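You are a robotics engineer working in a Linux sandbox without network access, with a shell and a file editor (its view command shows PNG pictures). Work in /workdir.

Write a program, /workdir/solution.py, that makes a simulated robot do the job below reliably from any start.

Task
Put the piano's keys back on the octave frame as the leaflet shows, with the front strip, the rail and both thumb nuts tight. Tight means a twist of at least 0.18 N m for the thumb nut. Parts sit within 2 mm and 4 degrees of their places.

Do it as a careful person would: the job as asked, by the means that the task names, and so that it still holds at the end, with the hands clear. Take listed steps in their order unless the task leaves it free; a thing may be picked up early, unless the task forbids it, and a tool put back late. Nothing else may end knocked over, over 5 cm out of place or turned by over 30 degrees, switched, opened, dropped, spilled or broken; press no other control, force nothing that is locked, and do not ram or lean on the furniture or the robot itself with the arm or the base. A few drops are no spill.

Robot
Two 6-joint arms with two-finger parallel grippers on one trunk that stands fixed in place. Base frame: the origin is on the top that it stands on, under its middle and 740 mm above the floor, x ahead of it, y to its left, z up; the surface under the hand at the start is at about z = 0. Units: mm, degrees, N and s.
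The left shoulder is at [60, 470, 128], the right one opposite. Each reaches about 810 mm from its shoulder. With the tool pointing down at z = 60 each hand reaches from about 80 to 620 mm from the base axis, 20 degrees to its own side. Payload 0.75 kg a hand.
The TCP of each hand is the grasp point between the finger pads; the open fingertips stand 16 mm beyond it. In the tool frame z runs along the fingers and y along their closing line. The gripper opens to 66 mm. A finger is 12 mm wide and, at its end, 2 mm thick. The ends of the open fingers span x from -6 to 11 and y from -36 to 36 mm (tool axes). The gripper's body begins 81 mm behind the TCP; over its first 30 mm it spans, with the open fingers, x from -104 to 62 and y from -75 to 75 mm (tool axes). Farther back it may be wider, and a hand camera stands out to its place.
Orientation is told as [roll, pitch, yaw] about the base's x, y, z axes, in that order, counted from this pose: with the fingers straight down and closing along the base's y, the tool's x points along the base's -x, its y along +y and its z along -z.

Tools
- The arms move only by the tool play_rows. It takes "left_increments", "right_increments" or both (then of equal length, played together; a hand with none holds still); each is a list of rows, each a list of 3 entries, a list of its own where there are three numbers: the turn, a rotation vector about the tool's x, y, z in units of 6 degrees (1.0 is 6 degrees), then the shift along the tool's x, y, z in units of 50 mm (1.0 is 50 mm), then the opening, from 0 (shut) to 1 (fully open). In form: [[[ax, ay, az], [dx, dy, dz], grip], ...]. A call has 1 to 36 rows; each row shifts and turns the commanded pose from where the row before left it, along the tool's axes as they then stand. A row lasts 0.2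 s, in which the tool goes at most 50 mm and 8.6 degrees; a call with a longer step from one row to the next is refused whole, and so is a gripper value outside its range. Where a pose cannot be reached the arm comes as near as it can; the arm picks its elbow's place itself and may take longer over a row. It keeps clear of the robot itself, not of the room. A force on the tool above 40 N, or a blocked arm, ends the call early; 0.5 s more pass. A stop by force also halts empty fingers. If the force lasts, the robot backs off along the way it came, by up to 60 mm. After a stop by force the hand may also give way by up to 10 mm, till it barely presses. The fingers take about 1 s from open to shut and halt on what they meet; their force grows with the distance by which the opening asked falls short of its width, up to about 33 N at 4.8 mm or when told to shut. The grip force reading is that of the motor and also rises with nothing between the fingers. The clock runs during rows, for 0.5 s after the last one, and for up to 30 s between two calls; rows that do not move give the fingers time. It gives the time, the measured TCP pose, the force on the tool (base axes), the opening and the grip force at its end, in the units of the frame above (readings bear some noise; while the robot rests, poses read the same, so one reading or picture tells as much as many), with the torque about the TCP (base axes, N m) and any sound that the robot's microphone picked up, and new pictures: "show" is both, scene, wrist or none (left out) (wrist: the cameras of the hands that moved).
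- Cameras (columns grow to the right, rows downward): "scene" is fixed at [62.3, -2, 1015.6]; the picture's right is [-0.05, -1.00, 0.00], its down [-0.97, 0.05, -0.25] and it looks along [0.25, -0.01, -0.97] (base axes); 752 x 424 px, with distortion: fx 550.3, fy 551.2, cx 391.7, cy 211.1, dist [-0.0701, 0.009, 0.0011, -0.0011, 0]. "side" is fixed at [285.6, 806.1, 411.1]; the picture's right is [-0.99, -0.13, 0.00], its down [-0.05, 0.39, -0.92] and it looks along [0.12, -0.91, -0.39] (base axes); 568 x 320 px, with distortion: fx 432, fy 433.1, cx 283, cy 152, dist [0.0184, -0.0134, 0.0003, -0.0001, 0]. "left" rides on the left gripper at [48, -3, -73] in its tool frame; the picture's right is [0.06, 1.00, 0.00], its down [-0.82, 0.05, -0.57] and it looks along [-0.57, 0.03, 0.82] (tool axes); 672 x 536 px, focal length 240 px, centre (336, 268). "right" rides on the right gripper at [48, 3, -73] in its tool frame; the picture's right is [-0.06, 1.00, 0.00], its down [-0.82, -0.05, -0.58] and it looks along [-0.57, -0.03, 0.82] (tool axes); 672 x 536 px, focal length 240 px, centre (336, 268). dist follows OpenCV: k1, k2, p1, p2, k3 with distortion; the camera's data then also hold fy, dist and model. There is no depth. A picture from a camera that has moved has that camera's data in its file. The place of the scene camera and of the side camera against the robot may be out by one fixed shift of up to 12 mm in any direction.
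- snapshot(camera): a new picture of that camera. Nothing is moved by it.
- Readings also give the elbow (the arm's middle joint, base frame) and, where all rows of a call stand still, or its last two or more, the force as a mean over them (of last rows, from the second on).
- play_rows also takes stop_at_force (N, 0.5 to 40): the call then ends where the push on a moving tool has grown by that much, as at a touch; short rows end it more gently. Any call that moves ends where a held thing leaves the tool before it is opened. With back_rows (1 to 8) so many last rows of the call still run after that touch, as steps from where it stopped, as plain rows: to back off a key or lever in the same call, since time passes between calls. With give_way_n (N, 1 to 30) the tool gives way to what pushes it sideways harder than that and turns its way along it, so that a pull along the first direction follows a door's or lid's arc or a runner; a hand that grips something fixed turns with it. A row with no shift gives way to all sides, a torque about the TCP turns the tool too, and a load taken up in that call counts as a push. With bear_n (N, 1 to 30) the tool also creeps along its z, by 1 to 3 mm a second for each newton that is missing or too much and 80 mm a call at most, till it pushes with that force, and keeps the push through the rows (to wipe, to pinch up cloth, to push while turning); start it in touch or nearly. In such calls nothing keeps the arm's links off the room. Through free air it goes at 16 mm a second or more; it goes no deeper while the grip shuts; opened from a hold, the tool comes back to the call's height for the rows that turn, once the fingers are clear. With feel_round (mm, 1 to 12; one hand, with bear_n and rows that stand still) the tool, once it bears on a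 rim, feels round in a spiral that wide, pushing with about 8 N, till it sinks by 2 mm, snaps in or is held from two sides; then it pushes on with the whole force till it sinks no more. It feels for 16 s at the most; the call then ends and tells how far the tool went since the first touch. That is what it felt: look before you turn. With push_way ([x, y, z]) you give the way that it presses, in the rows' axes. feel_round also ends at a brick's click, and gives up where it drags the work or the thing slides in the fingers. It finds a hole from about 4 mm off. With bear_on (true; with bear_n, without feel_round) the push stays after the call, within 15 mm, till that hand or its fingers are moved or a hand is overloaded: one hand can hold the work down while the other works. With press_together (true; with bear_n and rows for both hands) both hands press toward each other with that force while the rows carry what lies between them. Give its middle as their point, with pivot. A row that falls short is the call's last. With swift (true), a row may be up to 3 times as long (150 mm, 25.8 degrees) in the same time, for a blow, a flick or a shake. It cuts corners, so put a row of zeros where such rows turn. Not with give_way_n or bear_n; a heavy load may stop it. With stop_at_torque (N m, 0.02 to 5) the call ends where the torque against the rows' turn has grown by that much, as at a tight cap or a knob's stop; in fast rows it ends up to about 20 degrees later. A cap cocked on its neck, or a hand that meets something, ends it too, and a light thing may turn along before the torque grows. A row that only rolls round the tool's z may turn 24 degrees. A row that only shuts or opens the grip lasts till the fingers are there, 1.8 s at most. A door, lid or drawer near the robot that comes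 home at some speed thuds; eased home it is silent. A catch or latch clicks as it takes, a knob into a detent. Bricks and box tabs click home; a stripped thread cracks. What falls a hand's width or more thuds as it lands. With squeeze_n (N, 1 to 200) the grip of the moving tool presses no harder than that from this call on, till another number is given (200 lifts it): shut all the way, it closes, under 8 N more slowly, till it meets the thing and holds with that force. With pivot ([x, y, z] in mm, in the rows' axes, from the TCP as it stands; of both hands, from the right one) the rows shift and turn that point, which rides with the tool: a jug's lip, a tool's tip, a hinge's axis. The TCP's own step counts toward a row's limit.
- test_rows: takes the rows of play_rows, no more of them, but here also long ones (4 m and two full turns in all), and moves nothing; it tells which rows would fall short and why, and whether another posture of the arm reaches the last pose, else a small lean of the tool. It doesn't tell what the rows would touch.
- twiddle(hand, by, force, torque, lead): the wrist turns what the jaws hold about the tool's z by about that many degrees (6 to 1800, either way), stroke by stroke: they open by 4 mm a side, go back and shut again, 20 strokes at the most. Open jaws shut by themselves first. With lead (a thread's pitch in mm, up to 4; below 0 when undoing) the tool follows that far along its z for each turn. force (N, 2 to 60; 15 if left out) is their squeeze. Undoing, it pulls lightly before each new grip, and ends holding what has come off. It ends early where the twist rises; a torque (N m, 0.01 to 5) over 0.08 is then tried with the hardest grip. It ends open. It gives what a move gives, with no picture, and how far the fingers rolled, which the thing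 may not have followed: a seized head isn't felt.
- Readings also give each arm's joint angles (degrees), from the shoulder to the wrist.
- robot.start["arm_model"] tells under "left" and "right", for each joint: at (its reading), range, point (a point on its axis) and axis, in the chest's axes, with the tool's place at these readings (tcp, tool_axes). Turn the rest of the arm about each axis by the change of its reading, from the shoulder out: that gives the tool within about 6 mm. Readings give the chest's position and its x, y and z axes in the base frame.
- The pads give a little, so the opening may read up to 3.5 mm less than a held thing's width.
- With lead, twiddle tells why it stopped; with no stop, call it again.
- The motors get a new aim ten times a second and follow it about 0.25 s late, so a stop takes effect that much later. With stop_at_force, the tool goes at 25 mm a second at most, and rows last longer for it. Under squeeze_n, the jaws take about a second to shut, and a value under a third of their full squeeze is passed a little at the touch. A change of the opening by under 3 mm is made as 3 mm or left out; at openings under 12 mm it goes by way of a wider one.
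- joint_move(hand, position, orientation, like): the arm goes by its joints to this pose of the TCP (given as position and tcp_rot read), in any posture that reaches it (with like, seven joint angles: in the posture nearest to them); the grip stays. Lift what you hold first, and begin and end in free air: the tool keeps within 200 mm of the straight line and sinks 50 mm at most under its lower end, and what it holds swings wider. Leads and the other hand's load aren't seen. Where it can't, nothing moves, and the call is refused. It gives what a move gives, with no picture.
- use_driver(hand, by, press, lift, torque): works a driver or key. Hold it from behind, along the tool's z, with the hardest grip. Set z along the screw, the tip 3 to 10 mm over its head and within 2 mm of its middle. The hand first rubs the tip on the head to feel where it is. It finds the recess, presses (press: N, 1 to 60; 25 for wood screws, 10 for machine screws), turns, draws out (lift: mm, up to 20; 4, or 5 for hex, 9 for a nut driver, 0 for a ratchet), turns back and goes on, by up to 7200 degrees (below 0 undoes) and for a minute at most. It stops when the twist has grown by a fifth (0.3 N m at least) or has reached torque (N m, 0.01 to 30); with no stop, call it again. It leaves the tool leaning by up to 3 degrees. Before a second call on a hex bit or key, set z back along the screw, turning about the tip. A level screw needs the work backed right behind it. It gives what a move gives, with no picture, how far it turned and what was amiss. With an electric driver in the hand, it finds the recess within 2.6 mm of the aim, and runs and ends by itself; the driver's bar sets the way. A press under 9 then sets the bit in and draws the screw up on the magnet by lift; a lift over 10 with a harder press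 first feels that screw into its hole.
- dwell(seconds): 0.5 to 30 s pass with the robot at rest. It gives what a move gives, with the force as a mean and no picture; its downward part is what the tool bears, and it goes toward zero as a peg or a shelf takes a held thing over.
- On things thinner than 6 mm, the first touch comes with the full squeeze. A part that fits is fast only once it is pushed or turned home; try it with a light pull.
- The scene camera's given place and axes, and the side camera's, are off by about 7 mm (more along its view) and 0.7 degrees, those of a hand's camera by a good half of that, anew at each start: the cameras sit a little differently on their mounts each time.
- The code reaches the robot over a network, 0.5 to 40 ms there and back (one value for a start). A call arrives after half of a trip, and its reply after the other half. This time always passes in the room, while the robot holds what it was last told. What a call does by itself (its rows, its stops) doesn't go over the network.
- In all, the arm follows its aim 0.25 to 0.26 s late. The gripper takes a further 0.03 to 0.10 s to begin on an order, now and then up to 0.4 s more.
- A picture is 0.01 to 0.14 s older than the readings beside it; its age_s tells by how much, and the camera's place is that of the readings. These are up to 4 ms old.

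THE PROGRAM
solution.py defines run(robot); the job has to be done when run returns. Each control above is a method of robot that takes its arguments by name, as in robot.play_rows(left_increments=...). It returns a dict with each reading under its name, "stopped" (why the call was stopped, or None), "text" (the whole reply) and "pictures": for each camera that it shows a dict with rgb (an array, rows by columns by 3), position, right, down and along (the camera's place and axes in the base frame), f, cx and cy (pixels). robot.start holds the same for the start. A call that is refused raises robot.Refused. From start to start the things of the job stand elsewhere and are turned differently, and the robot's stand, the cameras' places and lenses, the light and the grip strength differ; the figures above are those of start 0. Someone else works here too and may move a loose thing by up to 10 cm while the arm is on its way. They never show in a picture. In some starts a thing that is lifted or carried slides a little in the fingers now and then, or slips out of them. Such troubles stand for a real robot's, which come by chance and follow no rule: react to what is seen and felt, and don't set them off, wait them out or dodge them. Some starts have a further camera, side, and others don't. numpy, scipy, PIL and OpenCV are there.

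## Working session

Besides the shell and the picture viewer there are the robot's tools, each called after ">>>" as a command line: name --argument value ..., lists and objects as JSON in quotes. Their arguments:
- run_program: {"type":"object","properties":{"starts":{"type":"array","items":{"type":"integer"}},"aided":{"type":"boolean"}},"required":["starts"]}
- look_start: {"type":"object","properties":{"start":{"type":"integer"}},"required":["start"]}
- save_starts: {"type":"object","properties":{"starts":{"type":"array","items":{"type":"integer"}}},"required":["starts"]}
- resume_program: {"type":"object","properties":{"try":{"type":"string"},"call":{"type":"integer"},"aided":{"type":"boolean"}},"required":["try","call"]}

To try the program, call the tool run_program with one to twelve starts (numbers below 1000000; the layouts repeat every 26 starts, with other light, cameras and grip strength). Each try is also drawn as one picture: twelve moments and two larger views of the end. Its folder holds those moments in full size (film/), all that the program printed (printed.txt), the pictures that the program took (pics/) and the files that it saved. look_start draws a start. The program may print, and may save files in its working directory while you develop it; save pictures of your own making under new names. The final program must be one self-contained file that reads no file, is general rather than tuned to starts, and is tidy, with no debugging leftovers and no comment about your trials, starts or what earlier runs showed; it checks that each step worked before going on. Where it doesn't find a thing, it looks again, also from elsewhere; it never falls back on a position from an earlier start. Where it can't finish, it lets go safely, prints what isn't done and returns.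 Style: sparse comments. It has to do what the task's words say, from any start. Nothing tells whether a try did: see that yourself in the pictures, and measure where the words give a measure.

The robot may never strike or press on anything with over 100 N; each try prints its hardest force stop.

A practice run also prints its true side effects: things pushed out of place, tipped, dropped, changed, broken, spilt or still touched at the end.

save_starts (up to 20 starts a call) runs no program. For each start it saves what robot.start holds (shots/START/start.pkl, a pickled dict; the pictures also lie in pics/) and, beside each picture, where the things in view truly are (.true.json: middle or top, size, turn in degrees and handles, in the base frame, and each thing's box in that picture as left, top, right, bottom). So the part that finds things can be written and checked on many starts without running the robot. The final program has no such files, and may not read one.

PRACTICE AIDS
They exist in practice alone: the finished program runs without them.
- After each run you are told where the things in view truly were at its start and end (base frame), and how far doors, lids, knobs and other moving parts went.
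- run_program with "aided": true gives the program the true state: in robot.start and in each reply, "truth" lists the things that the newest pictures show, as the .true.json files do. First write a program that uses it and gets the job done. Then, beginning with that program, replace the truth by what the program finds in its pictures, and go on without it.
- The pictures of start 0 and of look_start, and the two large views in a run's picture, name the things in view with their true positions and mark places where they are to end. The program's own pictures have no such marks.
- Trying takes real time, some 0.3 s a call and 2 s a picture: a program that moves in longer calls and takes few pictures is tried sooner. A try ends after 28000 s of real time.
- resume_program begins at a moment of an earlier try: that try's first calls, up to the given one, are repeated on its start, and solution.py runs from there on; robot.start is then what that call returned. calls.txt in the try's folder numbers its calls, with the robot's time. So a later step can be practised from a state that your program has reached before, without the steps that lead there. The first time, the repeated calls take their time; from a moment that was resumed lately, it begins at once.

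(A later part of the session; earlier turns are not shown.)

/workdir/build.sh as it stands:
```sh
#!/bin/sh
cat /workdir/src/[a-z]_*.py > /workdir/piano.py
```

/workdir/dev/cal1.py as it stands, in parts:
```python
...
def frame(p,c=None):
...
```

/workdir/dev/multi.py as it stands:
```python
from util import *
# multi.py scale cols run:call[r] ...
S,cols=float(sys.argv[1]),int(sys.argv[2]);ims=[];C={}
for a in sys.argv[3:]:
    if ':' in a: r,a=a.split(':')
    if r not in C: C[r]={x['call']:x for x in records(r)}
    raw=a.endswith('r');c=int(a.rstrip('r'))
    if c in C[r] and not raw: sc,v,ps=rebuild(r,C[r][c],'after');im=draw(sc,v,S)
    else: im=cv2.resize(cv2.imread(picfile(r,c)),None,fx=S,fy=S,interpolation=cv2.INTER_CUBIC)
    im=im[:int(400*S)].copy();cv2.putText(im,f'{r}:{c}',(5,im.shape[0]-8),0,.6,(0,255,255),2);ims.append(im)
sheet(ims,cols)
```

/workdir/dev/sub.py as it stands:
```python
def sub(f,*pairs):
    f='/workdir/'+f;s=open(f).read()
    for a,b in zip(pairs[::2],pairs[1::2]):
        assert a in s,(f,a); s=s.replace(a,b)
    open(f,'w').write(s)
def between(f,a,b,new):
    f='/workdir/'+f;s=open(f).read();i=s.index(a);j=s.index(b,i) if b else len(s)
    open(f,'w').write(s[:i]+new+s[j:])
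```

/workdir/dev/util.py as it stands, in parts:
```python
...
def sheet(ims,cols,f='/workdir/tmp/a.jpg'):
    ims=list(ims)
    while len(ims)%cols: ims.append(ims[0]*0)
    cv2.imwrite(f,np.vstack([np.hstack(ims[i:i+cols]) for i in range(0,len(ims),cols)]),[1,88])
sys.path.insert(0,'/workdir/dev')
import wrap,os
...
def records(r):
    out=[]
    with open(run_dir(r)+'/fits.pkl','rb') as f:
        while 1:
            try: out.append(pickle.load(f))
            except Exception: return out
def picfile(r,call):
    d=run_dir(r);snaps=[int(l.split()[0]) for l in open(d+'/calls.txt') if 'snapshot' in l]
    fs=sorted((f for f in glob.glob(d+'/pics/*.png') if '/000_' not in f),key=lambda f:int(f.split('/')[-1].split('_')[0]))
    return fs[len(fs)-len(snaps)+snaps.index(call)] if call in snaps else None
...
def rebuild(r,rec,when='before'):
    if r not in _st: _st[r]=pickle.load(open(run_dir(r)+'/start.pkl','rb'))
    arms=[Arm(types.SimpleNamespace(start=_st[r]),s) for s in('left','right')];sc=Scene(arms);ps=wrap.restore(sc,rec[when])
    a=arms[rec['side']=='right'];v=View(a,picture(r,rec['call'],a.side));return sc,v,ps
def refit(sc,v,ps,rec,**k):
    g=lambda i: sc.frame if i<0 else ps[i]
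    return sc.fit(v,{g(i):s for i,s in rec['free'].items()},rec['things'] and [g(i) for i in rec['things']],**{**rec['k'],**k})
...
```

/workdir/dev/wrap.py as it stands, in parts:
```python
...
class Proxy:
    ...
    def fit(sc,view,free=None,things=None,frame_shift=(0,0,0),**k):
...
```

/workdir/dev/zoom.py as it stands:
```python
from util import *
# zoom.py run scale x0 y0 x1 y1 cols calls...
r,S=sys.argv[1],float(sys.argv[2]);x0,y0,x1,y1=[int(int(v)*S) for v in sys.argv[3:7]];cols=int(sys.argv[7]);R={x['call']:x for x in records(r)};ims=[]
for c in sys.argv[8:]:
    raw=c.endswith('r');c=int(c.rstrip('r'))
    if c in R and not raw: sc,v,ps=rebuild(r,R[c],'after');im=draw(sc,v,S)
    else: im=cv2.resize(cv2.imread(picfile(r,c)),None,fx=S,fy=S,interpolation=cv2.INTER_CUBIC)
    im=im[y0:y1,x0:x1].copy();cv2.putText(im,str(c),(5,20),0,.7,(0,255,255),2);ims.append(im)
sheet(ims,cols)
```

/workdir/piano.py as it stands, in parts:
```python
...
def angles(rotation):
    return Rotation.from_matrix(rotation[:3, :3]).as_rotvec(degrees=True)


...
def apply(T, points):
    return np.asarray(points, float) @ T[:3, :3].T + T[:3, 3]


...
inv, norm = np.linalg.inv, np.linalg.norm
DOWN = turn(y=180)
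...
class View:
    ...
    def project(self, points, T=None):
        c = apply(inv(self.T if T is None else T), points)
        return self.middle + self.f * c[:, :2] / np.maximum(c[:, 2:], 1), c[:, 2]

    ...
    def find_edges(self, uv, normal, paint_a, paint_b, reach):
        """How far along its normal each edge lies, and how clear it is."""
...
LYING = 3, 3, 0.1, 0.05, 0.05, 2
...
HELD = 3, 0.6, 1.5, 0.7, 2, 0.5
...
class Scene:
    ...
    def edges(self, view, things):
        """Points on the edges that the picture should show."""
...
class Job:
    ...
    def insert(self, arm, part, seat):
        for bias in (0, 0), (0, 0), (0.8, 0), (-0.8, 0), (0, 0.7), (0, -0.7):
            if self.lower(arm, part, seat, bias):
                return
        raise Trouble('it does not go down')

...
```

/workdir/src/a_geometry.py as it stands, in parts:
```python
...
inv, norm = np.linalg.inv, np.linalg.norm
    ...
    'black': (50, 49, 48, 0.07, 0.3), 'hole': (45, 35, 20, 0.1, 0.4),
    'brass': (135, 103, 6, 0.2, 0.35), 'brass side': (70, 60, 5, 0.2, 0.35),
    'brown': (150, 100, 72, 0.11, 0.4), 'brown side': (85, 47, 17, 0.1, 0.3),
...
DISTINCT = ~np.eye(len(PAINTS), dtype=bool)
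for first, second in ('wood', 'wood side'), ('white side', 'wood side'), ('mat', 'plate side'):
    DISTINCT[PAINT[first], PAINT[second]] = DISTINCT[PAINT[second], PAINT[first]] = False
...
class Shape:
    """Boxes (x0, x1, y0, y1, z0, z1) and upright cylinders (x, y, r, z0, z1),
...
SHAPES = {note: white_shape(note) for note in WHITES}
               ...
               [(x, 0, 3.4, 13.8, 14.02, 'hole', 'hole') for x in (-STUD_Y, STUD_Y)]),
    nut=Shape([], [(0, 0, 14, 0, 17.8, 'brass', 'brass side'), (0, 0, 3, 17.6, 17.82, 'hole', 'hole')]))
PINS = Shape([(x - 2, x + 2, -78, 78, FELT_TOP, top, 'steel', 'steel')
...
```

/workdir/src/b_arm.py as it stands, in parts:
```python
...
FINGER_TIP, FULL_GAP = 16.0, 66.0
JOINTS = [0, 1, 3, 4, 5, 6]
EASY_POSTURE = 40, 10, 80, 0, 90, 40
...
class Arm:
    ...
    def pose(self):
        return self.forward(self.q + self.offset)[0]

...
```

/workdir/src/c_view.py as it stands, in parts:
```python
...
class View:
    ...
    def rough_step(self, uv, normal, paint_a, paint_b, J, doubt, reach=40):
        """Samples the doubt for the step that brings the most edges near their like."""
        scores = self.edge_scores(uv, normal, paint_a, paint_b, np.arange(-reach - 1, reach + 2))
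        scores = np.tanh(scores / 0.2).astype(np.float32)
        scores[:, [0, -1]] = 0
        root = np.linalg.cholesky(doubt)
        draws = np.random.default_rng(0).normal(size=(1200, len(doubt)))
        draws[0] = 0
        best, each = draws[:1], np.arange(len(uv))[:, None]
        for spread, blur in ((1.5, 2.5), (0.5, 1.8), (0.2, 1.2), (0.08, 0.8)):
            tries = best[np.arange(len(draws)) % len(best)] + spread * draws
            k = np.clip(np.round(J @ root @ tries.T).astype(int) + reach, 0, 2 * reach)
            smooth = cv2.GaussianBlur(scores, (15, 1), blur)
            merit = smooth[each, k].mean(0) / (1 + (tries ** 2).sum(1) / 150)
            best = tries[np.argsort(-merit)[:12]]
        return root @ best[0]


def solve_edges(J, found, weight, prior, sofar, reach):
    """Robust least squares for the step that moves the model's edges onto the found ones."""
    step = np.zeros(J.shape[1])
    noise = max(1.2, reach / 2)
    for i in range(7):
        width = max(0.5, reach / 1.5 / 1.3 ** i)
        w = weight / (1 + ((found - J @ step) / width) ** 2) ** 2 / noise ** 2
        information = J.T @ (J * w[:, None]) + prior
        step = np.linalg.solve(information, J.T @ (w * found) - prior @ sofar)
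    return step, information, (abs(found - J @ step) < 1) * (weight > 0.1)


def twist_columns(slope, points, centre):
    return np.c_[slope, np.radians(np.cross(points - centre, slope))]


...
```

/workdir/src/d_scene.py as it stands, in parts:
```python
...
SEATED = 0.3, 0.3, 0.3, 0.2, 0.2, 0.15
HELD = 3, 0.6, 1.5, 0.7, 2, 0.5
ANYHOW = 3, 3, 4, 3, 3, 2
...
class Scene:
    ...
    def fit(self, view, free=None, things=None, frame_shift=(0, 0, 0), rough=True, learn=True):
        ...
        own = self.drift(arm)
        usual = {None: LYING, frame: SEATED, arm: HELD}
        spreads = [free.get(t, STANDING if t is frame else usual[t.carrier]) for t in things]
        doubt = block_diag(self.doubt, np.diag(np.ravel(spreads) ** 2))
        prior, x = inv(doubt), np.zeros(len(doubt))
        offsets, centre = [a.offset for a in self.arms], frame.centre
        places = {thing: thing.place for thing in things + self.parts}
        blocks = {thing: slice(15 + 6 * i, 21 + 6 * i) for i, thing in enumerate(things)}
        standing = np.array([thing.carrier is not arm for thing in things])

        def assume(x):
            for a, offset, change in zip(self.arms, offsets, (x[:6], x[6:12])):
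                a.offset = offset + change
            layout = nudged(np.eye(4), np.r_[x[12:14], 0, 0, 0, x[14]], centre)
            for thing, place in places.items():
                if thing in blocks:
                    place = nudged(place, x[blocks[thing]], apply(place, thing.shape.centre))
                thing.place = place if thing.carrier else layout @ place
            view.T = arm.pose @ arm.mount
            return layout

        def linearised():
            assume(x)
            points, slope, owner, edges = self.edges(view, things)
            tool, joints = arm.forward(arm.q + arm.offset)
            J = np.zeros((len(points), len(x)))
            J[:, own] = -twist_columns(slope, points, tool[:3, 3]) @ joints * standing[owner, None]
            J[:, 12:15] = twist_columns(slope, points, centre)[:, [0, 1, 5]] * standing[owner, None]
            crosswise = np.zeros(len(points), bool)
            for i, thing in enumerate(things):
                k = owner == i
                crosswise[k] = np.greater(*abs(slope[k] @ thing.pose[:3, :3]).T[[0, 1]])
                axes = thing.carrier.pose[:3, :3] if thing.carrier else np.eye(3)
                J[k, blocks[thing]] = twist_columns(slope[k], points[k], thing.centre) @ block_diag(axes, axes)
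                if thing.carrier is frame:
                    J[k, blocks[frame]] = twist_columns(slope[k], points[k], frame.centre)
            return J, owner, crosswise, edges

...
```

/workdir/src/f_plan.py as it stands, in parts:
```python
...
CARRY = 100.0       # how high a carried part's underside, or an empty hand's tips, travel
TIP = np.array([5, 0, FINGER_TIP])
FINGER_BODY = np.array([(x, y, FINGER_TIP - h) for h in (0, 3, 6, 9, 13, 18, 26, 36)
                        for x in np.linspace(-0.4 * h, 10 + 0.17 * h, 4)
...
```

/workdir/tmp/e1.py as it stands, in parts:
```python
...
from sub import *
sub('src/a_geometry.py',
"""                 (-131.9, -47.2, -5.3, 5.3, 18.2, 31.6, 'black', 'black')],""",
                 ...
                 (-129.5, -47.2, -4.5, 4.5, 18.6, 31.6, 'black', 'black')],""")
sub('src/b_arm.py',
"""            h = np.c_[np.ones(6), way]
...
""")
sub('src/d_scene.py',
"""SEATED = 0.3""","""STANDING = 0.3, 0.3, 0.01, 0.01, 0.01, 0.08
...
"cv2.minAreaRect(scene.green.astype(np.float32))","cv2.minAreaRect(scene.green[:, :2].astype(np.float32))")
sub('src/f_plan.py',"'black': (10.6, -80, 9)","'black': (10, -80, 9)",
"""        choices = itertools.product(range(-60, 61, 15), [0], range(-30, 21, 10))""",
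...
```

View /workdir/tmp/a.jpg

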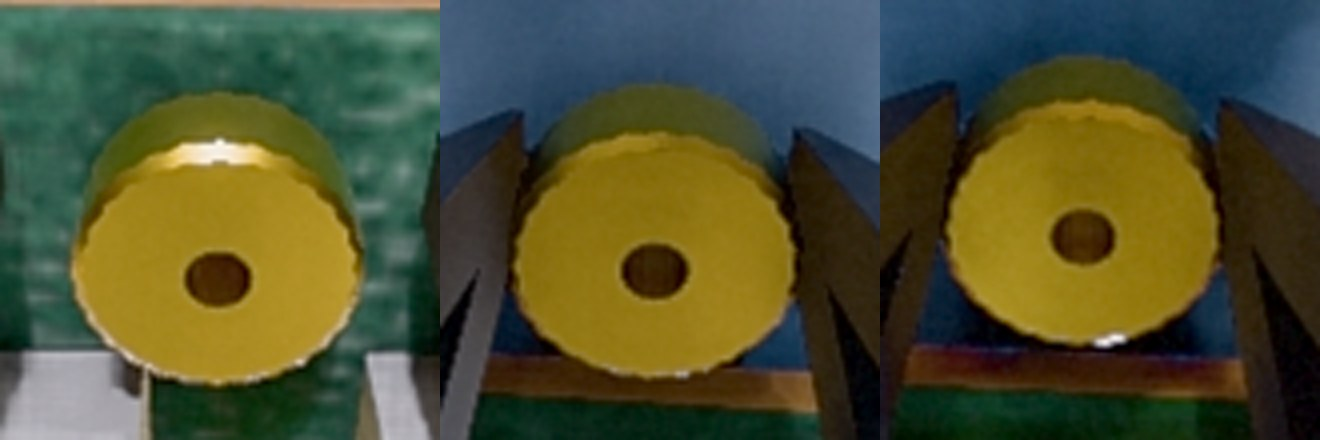

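```bash
cd /workdir; python - <<'EOF'
import sys;sys.path.insert(0,'/workdir/dev')
from sub import *
sub('src/a_geometry.py',"('mat', 'plate side'):","('mat', 'plate side'), ('mat', 'brass side'):")
EOF
./build.sh; cat > dev/t11.py <<'EOF'
from util import *
def shape(p):
    r,hb,rt,h,rh,z0=p
    return Shape([],[(0,0,r,z0,hb,'brass','brass side'),(0,0,rt,hb,h,'brass','brass'),(0,0,rh,h-.2,h+.02,'hole','hole')])
V=[]
for r in('019_0','019_3'):
    seen=set()
    for rec in records(r):
        if rec['call'] in seen or not any(i>=0 and rec['before']['parts'][i][0]=='nut' for i in rec['free']): continue
        seen.add(rec['call']);sc,v,ps=rebuild(r,rec,'before');p=ps[list(rec['free'])[0]];V.append((sc,v,p))
V=[x for x in V if x[2].carrier]*2+[x for x in V if not x[2].carrier][::4];print(len(V))
def score(p,show=0):
    SHAPES['nut']=shape(p);tot=n=0;ms=[]
    for sc,v,nut in V:
        keep=[(q,q.place) for q in sc.parts+[sc.frame]];off=v.arm.offset
        th=[sc.frame]+[q for q in sc.parts if q is nut or q.carrier is None and norm(q.centre-v.T[:3,3])<200]
        piano.GOOD_MATCH=0;m=sc.fit(v,{nut:HELD if nut.carrier else LYING},things=th,rough=False,learn=False);ms.append(round(m.get(nut,0),2))
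        pts,sl,own,e=sc.edges(v,th);d,w=v.find_edges(*e,2);k=np.array([t is nut for t in th])[own]
        tot+=(np.exp(-d[k]**2/.5)*w[k]).sum()/k.sum();n+=1
        for q,T in keep: q.place=T
        v.arm.offset=off
    if show: print(np.array(ms))
    return tot/n
p=np.array([14,16.5,12.7,18,3.1,0]);best=score(p,1);print(best)
for it in range(2):
  for i,s in enumerate([.15,.4,.3,.4,.1,.5]):
    for sg in(1,-1):
        moved=0
        while 1:
            q=p.copy();q[i]+=sg*s;c=score(q)
            if c>best+.001: p,best,moved=q,c,1
            else: break
        if moved: break
  print(p,round(best,3),flush=True)
score(p,1)
EOF
timeout 560 python dev/t11.py
```

```text
21
[0.50 0.67 0.58 0.77 0.50 0.67 0.58 0.77 0.90 0.87 0.76 0.89 0.92 0.78 0.86 0.65 0.91 0.92 0.76 0.89 0.82]
0.6951892902546679
[14.00 16.90 12.70 18.00  3.20  2.00] 0.763
[14.00 16.90 12.70 18.00  3.20  2.00] 0.763
[0.51 0.66 0.59 0.73 0.51 0.66 0.59 0.73 0.93 0.91 0.73 0.89 0.91 0.73 0.87 0.73 0.93 0.91 0.80 0.92 0.82]
```

```bash
cd /workdir; awk '/install black/,0' runs/019_start1/log.txt | grep -v "^\[[0-9]*\]  fit" | grep "check\|strip\|lower" | cut -c1-190 | sed -n 1,60p
```

```text
[260] lower right black  (0, 0) t=385
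[293] check right black  t=414
[294]    black check 0.86 [[-0.2  0.7  1.0] [-0.2  2.6  1.5] [-0.2  2.3  1.5]] | fr 0.85 black 0.86 fz -2.9
[294] TROUBLE in check it is not in its seat
[301] lower right black  (0, 0) t=425
[322] check right black  t=450
[323]    black check 0.85 [[-0.3  0.2  1.0] [-0.2 -2.6  1.4] [-0.3 -2.2  1.3]] | fr 0.81 black 0.85 fz -3.2
[323] TROUBLE in check it is not in its seat
[334] lower right black  (0, 0) t=465
[355] check right black  t=489
[356]    black check 0.98 [[-0.0 -0.3  0.1] [-0.0 -1.4 -0.3] [-0.0 -1.3 -0.3]] | fr 0.82 black 0.98 fz -4.2
[363] lower right black  (0, 0) t=499
[384] check right black  t=522
[385]    black check 0.96 [[ 0.2 -0.5  0.8] [ 0.2 -2.4  0.5] [ 0.2 -2.1  0.6]] | fr 0.82 black 0.96 fz -3.3
[385] TROUBLE in check it is not in its seat
[392] lower right black  (0, 0) t=532
[413] check right black  t=559
[414]    black check 0.96 [[-0.0 -0.3  0.1] [ 0.0 -2.5 -0.5] [ 0.0 -2.2 -0.4]] | fr 0.82 black 0.96 fz -4.1
[414] TROUBLE in check it is not in its seat
[414] install strip  t=559
[414] pick left strip  t=559
[417] pick left strip  t=568
[428] lower left strip  (0, 0) t=580
[432]    strip [34.3 33.5] [-1.2  0.9 -1.2  1.5] 0 13 | fr 0.89 strip 0.92 hand [-55.4   0.3  17.3] [-0.0  1.5 -0.2] fz 0.7
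[434]    strip [24.4 21.1] [-1.0  1.1 -1.0  0.7] 0 13 | fr 0.89 strip 0.93 hand [-55.3   0.3  17.1] [-0.1  2.3 -0.1] fz 0.9
[436]    strip [24.0 21.2] [-0.9  0.3 -0.9  0.1] 0 13 | fr 0.88 strip 0.93 hand [-55.3   0.3  17.5] [-0.1  2.2 -0.1] fz 1.6
[438]    strip [25.3 24.0] [ 1.2  0.0  1.2 -0.1] 1.72 13 | fr 0.89 strip 0.91 hand [-55.2   0.3  17.5] [-0.1  2.2 -0.1] fz -1.2
[440]    strip [25.5 24.1] [ 1.2 -0.0  1.2 -0.1] 1.6 13 | fr 0.90 strip 0.93 hand [-55.2   0.3  17.4] [-0.1  2.2 -0.1] fz -0.1
[442]    strip [26.9 24.1] [-0.0 -0.2 -0.0 -0.3] 1.97 13 | fr 0.85 strip 0.91 hand [-55.3   0.3  17.4] [-0.1  2.2 -0.1] fz -0.4
[444]    strip [23.1 17.9] [-1.5 -0.7 -1.5 -1.6] 1.25 13 | fr 0.88 strip 0.92 hand [-55.2   0.3  17.0] [-0.1  2.6  0.2] fz 4.2
[446]    strip [22.4 16.6] [-0.8 -0.6 -0.9 -1.3] 0 13 | fr 0.93 strip 0.73 hand [-55.2   0.2  15.6] [-0.1  2.8  0.1] fz 3.1
[448]    strip [22.8 16.4] [ 0.4 -0.4  0.3 -1.3] 0 13 | fr 0.92 strip 0.77 hand [-55.2   0.2  15.5] [-0.1  3.3  0.2] fz -2.1
[450]    strip [22.8 16.2] [ 0.9 -0.4  0.7 -1.4] 3.65 13 | fr 0.91 strip 0.77 hand [-55.3   0.2  15.6] [-0.1  3.4  0.2] fz -0.4
[452]    strip [22.7 16.3] [ 0.7 -0.5  0.6 -1.3] 3.32 13 | fr 0.90 strip 0.78 hand [-55.3   0.2  15.8] [-0.1  3.3  0.1] fz -1.3
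[454]    strip [22.9 16.4] [ 0.5 -0.6  0.4 -1.4] 3.15 13 | fr 0.90 strip 0.79 hand [-55.2   0.3  15.7] [-0.1  3.3  0.1] fz -1.6
[456]    strip [23.6 13.2] [-2.0 -1.1 -2.3 -3.1] 5.6 13 | fr 0.89 strip 0.75 hand [-55.1   0.4  15.7] [-0.2  3.9  0.4] fz 1.3
[456] lower left strip  (0, 0) t=606
[456] TROUBLE in lower the left arm cannot reach [189.0 -76.0 132.0]
    if self.lower(arm, part, seat, bias):
  File "/workdir/piano.py", line 1136, in lower
```

```bash
cd /workdir; python dev/zoom.py 019_1 2 200 130 470 400 3 294 323 385 414r 432 446
```

```text
(no output)
```

View /workdir/tmp/a.jpg

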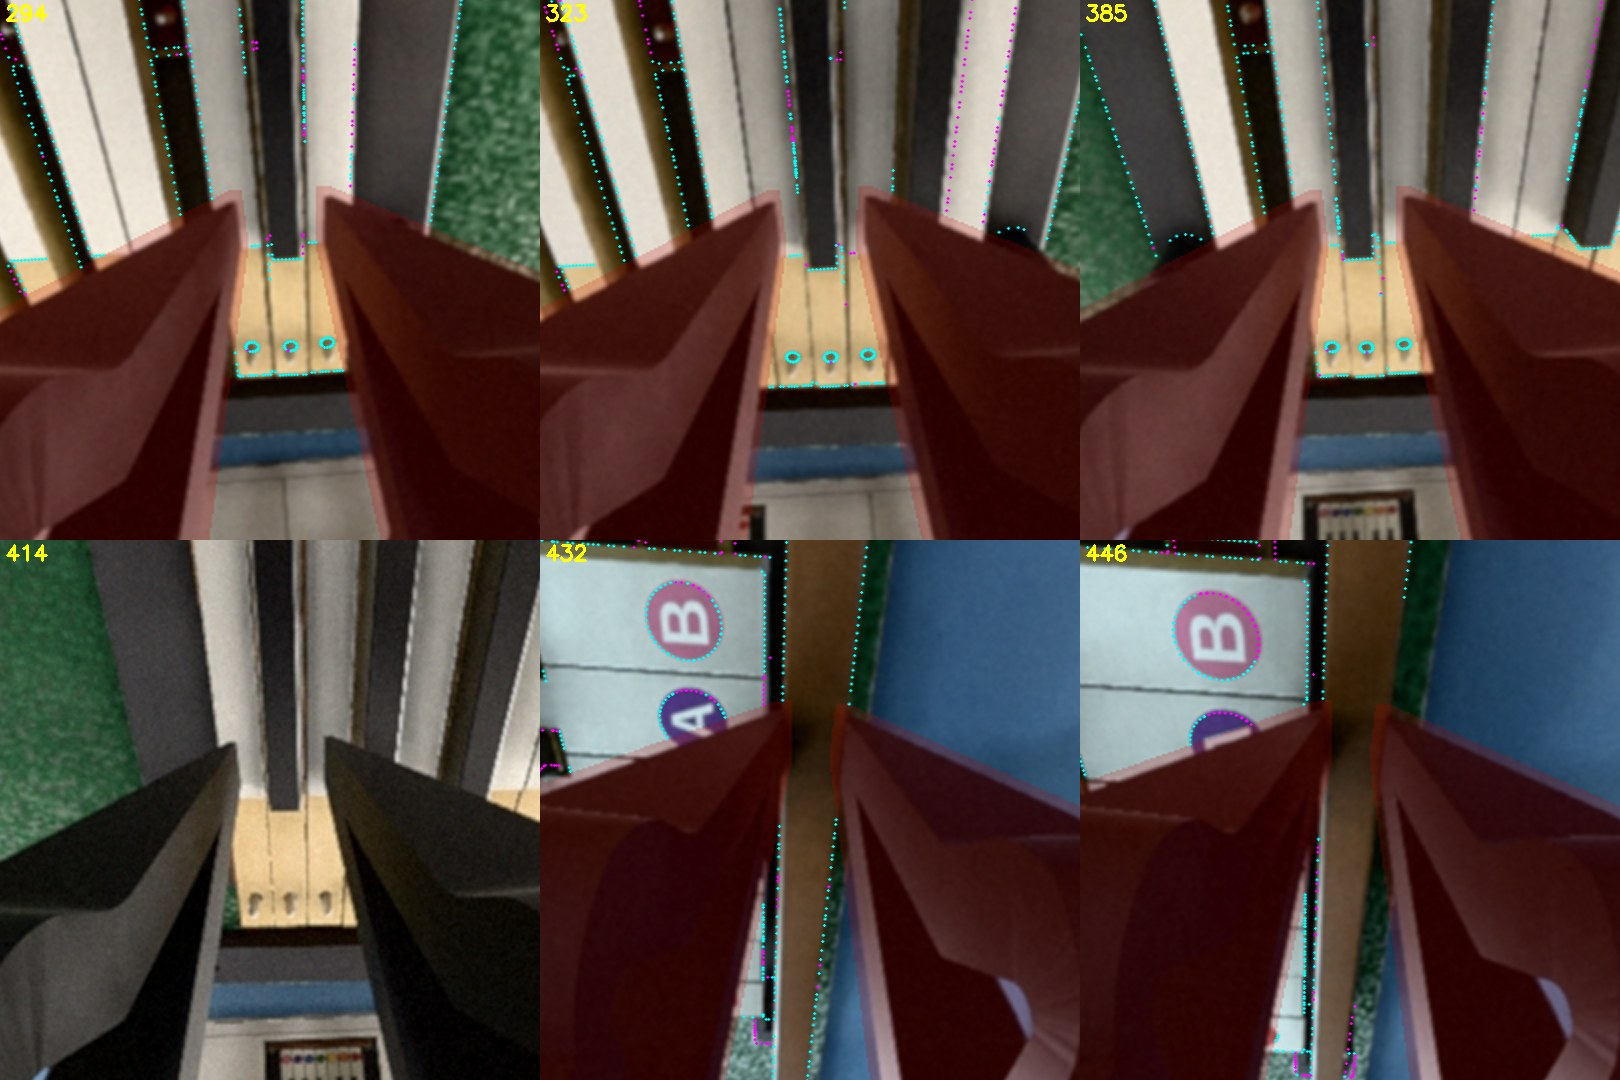

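```bash
cd /workdir; python dev/zoom.py 019_1 2 220 0 420 420 4 432 444 446 456r
```

```text
(no output)
```

View /workdir/tmp/a.jpg

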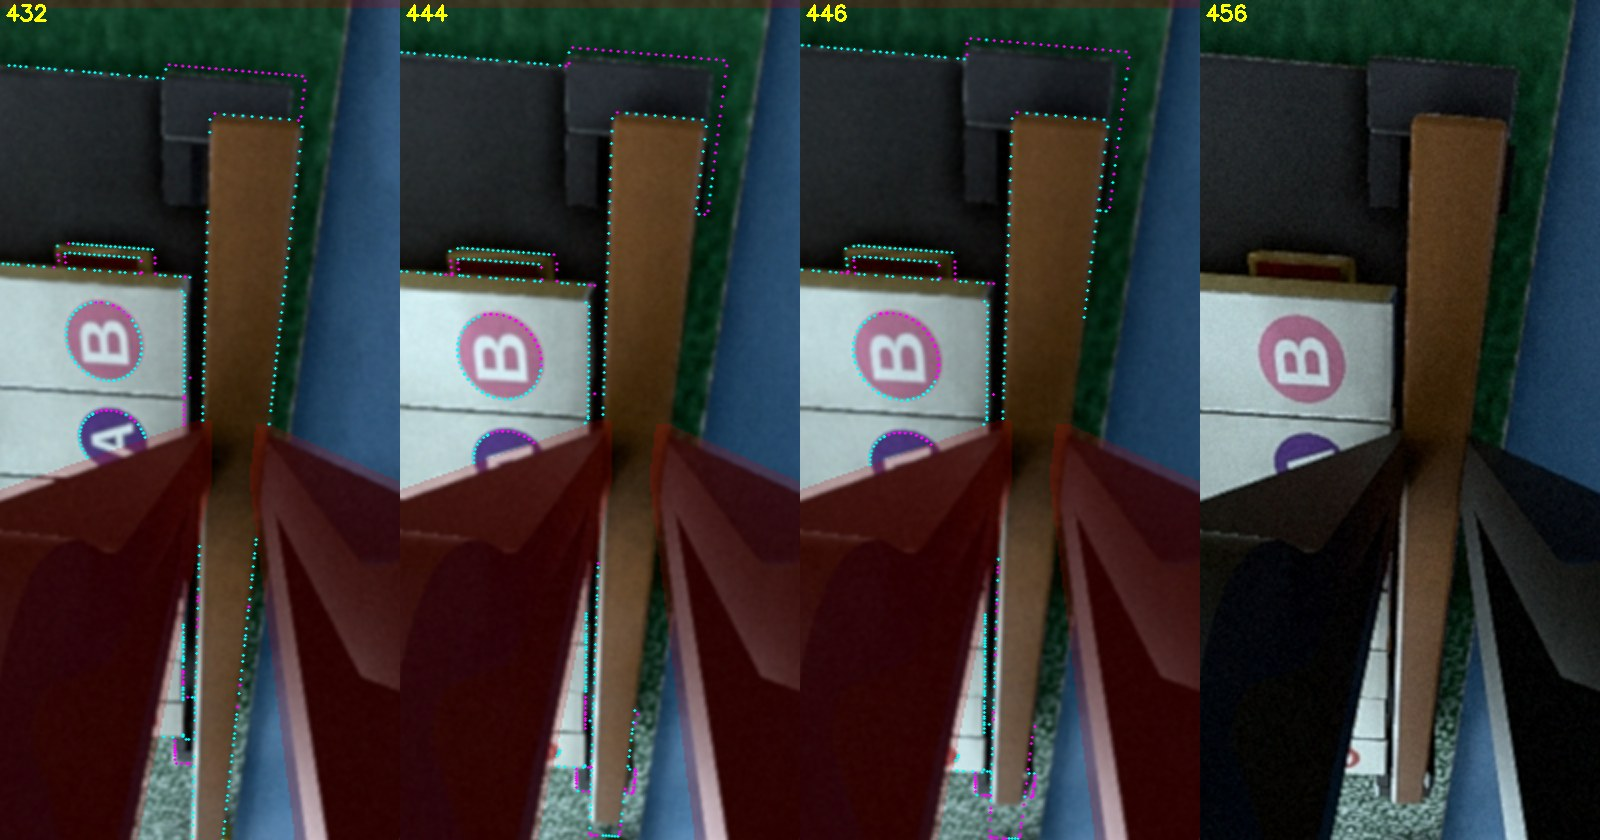

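```bash
cd /workdir; grep "   rail" runs/019_start3/log.txt | cut -c1-150; tail -22 runs/019_start13/log.txt | grep "fit" | cut -c1-170;  grep -n "41[4-7]\]" runs/019_start1/log.txt | cut -c1-150; python dev/multi.py 1 2 019_13:53 019_1:417 019_3:19 56
```

```text
[38]    rail [36.1 38.2] [0.1 1.0 0.1 0.3] 0 0 | fr 0.78 rail 0.63 hand [-65.7  -0.2   5.3] [ 0.1 -0.8 -0.3] fz 1.6
[40]    rail [30.0 33.4] [1.5 1.5 1.5 0.8] 2.31 0 | fr 0.79 rail 0.71 hand [-65.7  -0.2   5.7] [ 0.1 -0.9 -0.2] fz 1.9
[42]    rail [28.8 31.1] [ 0.5  0.4  0.5 -0.2] 2.22 0 | fr 0.76 rail 0.78 hand [-65.7  -0.2   5.5] [ 0.2 -0.8 -0.3] fz 1.5
[44]    rail [25.0 26.1] [-0.3 -0.4 -0.3 -0.9] 2.35 0 | fr 0.76 rail 0.89 hand [-65.7  -0.2   4.8] [ 0.2 -0.6 -0.3] fz 2.2
[46]    rail [25.2 25.7] [-0.5 -0.4 -0.5 -0.9] 1.94 0 | fr 0.77 rail 0.89 hand [-65.8  -0.2   4.4] [ 0.2 -0.4 -0.3] fz 1.9
[48]    rail [23.4 25.1] [-0.5  0.1 -0.5  0.5] 0.42 0 | fr 0.75 rail 0.88 hand [-65.7  -0.2   5.2] [ 0.2 -0.8 -0.3] fz 2.0
[50]    rail [22.6 25.0] [-0.6  0.1 -0.6  0.4] 0 0 | fr 0.78 rail 0.88 hand [-65.7  -0.2   5.6] [ 0.3 -1.0 -0.3] fz 1.1
[52]    rail [21.1 22.2] [ 0.2 -0.5  0.2  0.4] 1.55 0 | fr 0.71 rail 0.87 hand [-65.8   0.0   4.2] [ 0.3 -0.4 -0.4] fz 1.7
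[56]    rail check 0.95 [[-0.1  0.2 -1.8] [-0.1  0.2  1.5]] | fr 0.78 rail 0.95 fz -3.0
244:[414]  fit r fr 0.82 black 0.96 [307.8 -95.9 116.7] off [-0.2 -0.1  0.7 -1.2  1.9 -0.4] F [295.0 -32.3] -3.8 2.4s
245:[414]    black check 0.96 [[-0.0 -0.3  0.1] [ 0.0 -2.5 -0.5] [ 0.0 -2.2 -0.4]] | fr 0.82 black 0.96 fz -4.1
246:[414] TROUBLE in check it is not in its seat
247:[414] install strip  t=559
248:[414] pick left strip  t=559
249:[417]  fit l fr 0.64 strip 0.31 [476.9 134.1  97.2] off [ 1.8  0.3  0.2 -2.3 -0.9  1.5] F [295.1 -32.3] -3.9 0.3s
250:[417] TROUBLE in pick it is not where it was
251:[417] recover t=568
252:[417] pick left strip  t=568
```

View /workdir/tmp/a.jpg

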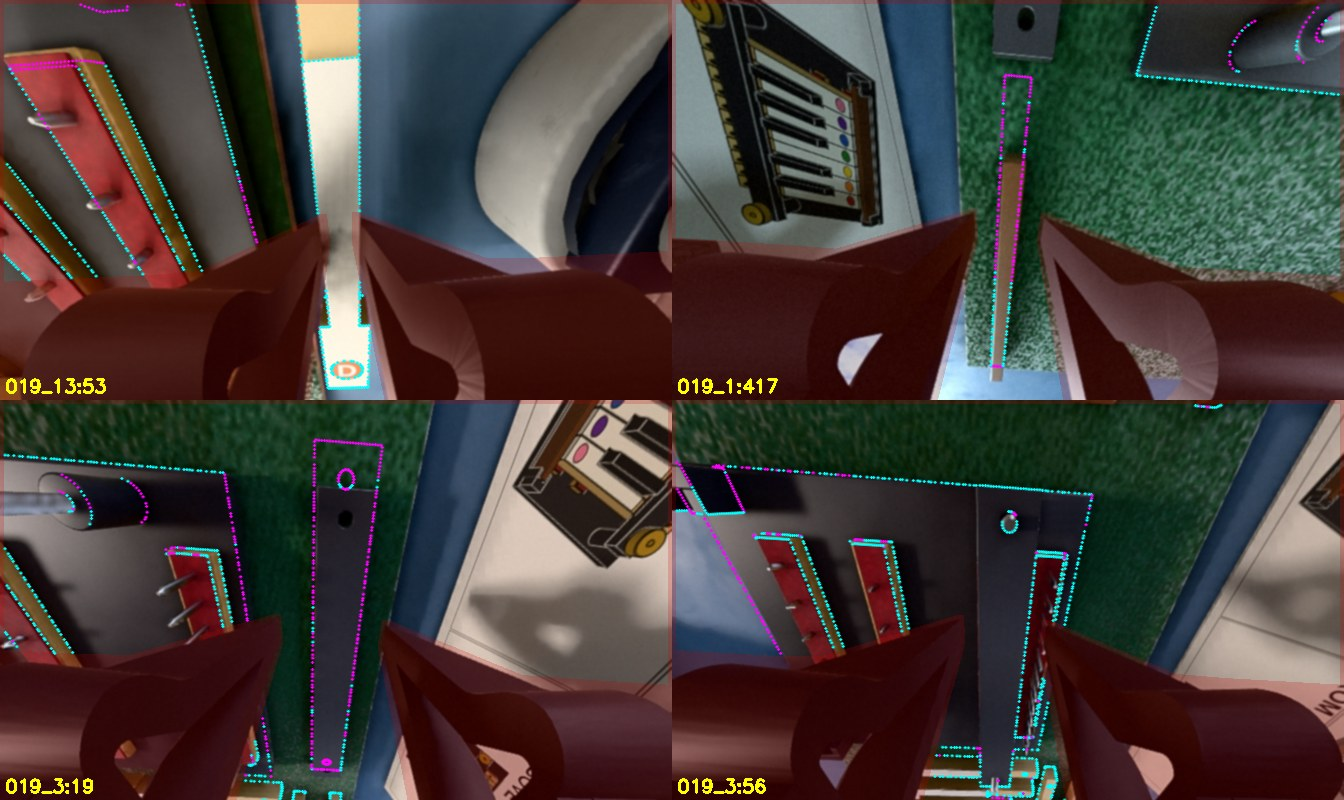

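```bash
cd /workdir; python - <<'EOF'
import sys;sys.path.insert(0,'/workdir/dev')
from sub import *
sub('src/a_geometry.py',"""    nut=Shape([], [(0, 0, 14, 0, 17.8, 'brass', 'brass side'), (0, 0, 3, 17.6, 17.82, 'hole', 'hole')]))""",
"""    nut=Shape([], [(0, 0, 14, 1.5, 16.9, 'brass', 'brass side'), (0, 0, 12.7, 16.9, 18, 'brass', 'brass'),
                   (0, 0, 3.2, 17.8, 18.02, 'hole', 'hole')]))""")
between('src/c_view.py',"        root = np.linalg.cholesky(doubt)","def solve_edges",'''        root = np.linalg.cholesky(doubt)
        J = J @ root
        # Edges that alone tell of some direction count for more.
        leverage = (J * np.linalg.solve(J.T @ J + RIDGE * np.eye(len(root)), J.T).T).sum(1) ** POWER
        draws = np.random.default_rng(0).normal(size=(1200, len(root)))
        draws[0] = 0
        best, each = draws[:1], np.arange(len(uv))[:, None]
        for spread, blur in ((1.5, 2.5), (0.8, 2.2), (0.4, 1.8), (0.2, 1.2), (0.08, 0.8)):
            tries = best[np.arange(len(draws)) % len(best)] + spread * draws
            k = np.clip(np.round(J @ tries.T).astype(int) + reach, 0, 2 * reach)
            smooth = cv2.GaussianBlur(scores, (15, 1), blur)
            merit = leverage @ smooth[each, k] / (1 + (tries ** 2).sum(1) / 150)
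            best = tries[np.argsort(-merit)[:12]]
        return root @ best[0]


RIDGE, POWER = 100, 0.7


''')
EOF
./build.sh; cat > dev/t12.py <<'EOF'
from util import *
R=[]
for r in('019_1','019_3','019_13','017_10','017_13'):
    rs=[x for x in records(r) if x['k'].get('rough',True) and not x['things'] and x['match']]
    bad=[x for x in rs if min([x['match'].get(-1,1)]+[x['match'].get(i,0) for i in x['free']])<.7]
    R+=[(r,x) for x in bad[::max(1,len(bad)//12)]+rs[::12]]
res=[]
for cfg in eval(sys.argv[1]):
    piano.RIDGE,piano.POWER=cfg;o=[]
    for r,x in R:
        sc,v,ps=rebuild(r,x);m=refit(sc,v,ps,x);o.append([m.get(sc.frame,0)]+[min([m.get(ps[i],0) for i in x['free']],default=1)])
    o=np.array(o);print(cfg,len(o),o.mean(0)*100,(o<.6).sum(0),flush=True)
EOF
(timeout 570 python dev/t12.py "[(100,0),(100,.7),(1000,1)]" & timeout 570 python dev/t12.py "[(100,1),(10,.5),(1000,.7)]"; wait)
```

```text
(100, 0) 87 [60.53 91.22] [36  3]
(100, 1) 87 [62.04 90.25] [34  5]
(100, 0.7) 87 [61.27 90.20] [35  5]
(10, 0.5) 87 [61.08 91.12] [36  4]
(1000, 1) 87 [62.34 90.19] [34  5]
(1000, 0.7) 87 [62.39 89.96] [34  5]
```

```bash
cd /workdir; cat > dev/t13.py <<'EOF'
from util import *
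for cfg in eval(sys.argv[1]):
  piano.RIDGE,piano.POWER=cfg;o=[]
  for a in sys.argv[2:]:
    if ':' in a: r,a=a.split(':')
    x=[x for x in records(r) if x['call']==int(a)][0];sc,v,ps=rebuild(r,x);x['k']['rough']=True
    held=[i for i,p in enumerate(ps) if p.carrier is v.arm];x['free']=x['free'] or {held[0]:HELD}
    m=refit(sc,v,ps,x);p=ps[list(x['free'])[0]];o.append(f"{a}: {m.get(sc.frame,0):.2f} {m.get(p,0):.2f}"+(f' p{angles(p.place@DOWN)[1]:.1f}' if p.kind=='strip' and held else ''))
  print(cfg,*o,sep=' | ')
EOF
grep " fit" runs/019_start13/log.txt | tail -4 | cut -c1-170; python dev/t13.py "[(100,0),(100,.7),(100,1),(1000,1),(10,1)]" 019_13:53 019_1:417 444 446 450 456 019_3:19 38
```

```text
[48]  fit r fr 0.66 D 0.98 [ 256.8 -137.8   61.3] off [-0.3 -0.9  1.4  0.2 -0.3  1.2] F [269.8  20.5] -6.5 0.5s
[50]  fit r fr 0.57 D 1.00 [ 256.7 -137.6   36.6] off [-0.3 -0.9  1.5  0.2 -0.4  1.3] F [269.9  20.6] -6.5 0.4s
[53]  fit r fr 0.41 D 1.00 hand [-94.4  -0.2   5.7] [   0.1   -0.2 -180.0] [116.5  11.6  49.3] off [-0.1 -0.8  1.2 -0.2 -0.8  1.3] F [270.0  20.7] -6.5 0.4s
[53]  fit r fr 0.39 D 1.00 hand [-94.4  -0.2   5.6] [  -0.1   -0.3 -180.0] [116.5  11.6  49.2] off [-0.1 -0.8  1.2 -0.2 -0.9  1.4] F [270.0  20.8] -6.5 0.3s
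(100, 0) | 53: 0.92 1.00 | 417: 0.64 0.48 | 444: 0.89 0.93 p2.6 | 446: 0.92 0.74 p2.8 | 450: 0.90 0.78 p3.4 | 456: 0.88 0.75 p3.9 | 19: 0.77 0.35 | 38: 0.78 0.63
(100, 0.7) | 53: 0.93 1.00 | 417: 0.64 0.48 | 444: 0.89 0.93 p2.6 | 446: 0.93 0.73 p2.8 | 450: 0.91 0.78 p3.4 | 456: 0.88 0.75 p3.9 | 19: 0.78 0.37 | 38: 0.78 0.62
(100, 1) | 53: 0.93 1.00 | 417: 0.64 0.31 | 444: 0.88 0.93 p2.6 | 446: 0.93 0.74 p2.8 | 450: 0.91 0.78 p3.4 | 456: 0.89 0.75 p3.9 | 19: 0.77 0.35 | 38: 0.78 0.62
(1000, 1) | 53: 0.93 1.00 | 417: 0.64 0.31 | 444: 0.88 0.93 p2.6 | 446: 0.91 0.71 p2.7 | 450: 0.90 0.78 p3.4 | 456: 0.88 0.75 p3.8 | 19: 0.76 0.38 | 38: 0.78 0.63
(10, 1) | 53: 0.94 1.00 | 417: 0.65 0.37 | 444: 0.89 0.92 p2.6 | 446: 0.93 0.73 p2.8 | 450: 0.91 0.78 p3.4 | 456: 0.88 0.75 p3.8 | 19: 0.77 0.35 | 38: 0.78 0.63
```

```bash
cd /workdir; python - <<'EOF'
import sys;sys.path.insert(0,'/workdir/dev')
from sub import *
between('src/c_view.py',"        draws = np.random.default_rng(0)","RIDGE, POWER",'''        draws = np.random.default_rng(0).normal(size=(1200, len(root)))
        draws[0] = 0

        def fittest(tries, blur):
            k = np.clip(np.round(J @ tries.T).astype(int) + reach, 0, 2 * reach)
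            merit = leverage @ np.take_along_axis(cv2.GaussianBlur(scores, (15, 1), blur), k, 1)
            return tries[np.argsort(-merit / (1 + (tries ** 2).sum(1) / 150))[:12]]

        best = draws[:1]
        for spread, blur in ((1.5, 2.5), (0.8, 2.2), (0.4, 1.8), (0.2, 1.2)):
            best = fittest(best[np.arange(len(draws)) % len(best)] + spread * draws, blur)
        for way in np.tile(np.linalg.eigh(J.T @ J)[1].T[-6:], (2, 1)):
            best = fittest(best[0] + np.linspace(-4, 4, 161)[:, None] * way, 1.5)
        return root @ fittest(best[0] + 0.08 * draws, 0.8)[0]


''')
sub('src/d_scene.py',
"""        standing = np.array([thing.carrier is not arm for thing in things])
""","""        pivots = {t: TIP if t.carrier is arm else apply(t.place, t.shape.centre) for t in things}
        standing = np.array([thing.carrier is not arm for thing in things])
""","apply(place, thing.shape.centre))","pivots[thing])",
"""                axes = thing.carrier.pose[:3, :3] if thing.carrier else np.eye(3)
                J[k, blocks[thing]] = twist_columns(slope[k], points[k], thing.centre) @ block_diag(axes, axes)
""","""                T = thing.carrier.pose if thing.carrier else np.eye(4)
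                J[k, blocks[thing]] = twist_columns(slope[k] @ T[:3, :3], apply(inv(T), points[k]), pivots[thing])
""","HELD = 3, 0.6, 1.5, 0.7, 2, 0.5","HELD = 2, 0.6, 1.2, 0.7, 2, 0.5")
sub('src/f_plan.py',"TIP = np.array([5, 0, FINGER_TIP])\n","")
sub('src/b_arm.py',"JOINTS = [","TIP = np.array([5, 0, FINGER_TIP])\nJOINTS = [")
EOF
./build.sh; python dev/t13.py "[(100,0),(100,.7),(100,1),(1000,1),(10,1)]" 019_13:53 019_1:417 444 446 450 456 019_3:19 38
```

```text
(100, 0) | 53: 0.91 1.00 | 417: 0.64 0.42 | 444: 0.88 0.90 p2.6 | 446: 0.93 0.71 p2.7 | 450: 0.90 0.79 p3.4 | 456: 0.88 0.75 p4.4 | 19: 0.78 0.39 | 38: 0.78 0.64
(100, 0.7) | 53: 0.93 1.00 | 417: 0.64 0.37 | 444: 0.88 0.91 p2.6 | 446: 0.91 0.70 p2.5 | 450: 0.90 0.79 p3.4 | 456: 0.88 0.86 p5.4 | 19: 0.76 0.37 | 38: 0.78 0.63
(100, 1) | 53: 0.93 1.00 | 417: 0.64 0.37 | 444: 0.88 0.91 p2.6 | 446: 0.91 0.72 p2.5 | 450: 0.91 0.78 p3.4 | 456: 0.88 0.75 p4.6 | 19: 0.78 0.39 | 38: 0.78 0.64
(1000, 1) | 53: 0.91 1.00 | 417: 0.64 0.31 | 444: 0.88 0.90 p2.6 | 446: 0.93 0.71 p2.7 | 450: 0.91 0.78 p3.4 | 456: 0.88 0.75 p4.6 | 19: 0.76 0.35 | 38: 0.78 0.63
(10, 1) | 53: 0.92 1.00 | 417: 0.65 0.31 | 444: 0.88 0.91 p2.6 | 446: 0.92 0.70 p2.7 | 450: 0.90 0.79 p3.4 | 456: 0.88 0.80 p5.3 | 19: 0.76 0.35 | 38: 0.78 0.64
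```

```bash
cd /workdir; cat > tmp/z.py <<'EOF'
import sys;sys.path.insert(0,'/workdir/dev')
from util import *
ims=[]
for r,c,box in (('019_1',430,(250,10,400,160)),('019_1',444,(250,10,400,160)),('019_3',44,(260,20,410,170))):
    x=[x for x in records(r) if x['call']==c][-1];sc,v,ps=rebuild(r,x,'after')
    im=cv2.imread(picfile(r,c))[box[1]:box[3],box[0]:box[2]];S=3.6;im=cv2.resize((255*(im/160).clip(0,1)**.6).astype('u1'),None,fx=S,fy=S,interpolation=cv2.INTER_CUBIC)
    for p in v.project(apply(sc.frame.pose,sc.frame.shape.points[::2]))[0]:
        q=(p-box[:2]+.5)*S-.5
        if (0<q).all() and (q<539).all(): im[int(round(q[1])),int(round(q[0]))]=(0,255,255)
    ims.append(im)
sheet(ims,3,'/workdir/tmp/a.png')
EOF
python tmp/z.py
```

```text
(no output)
```

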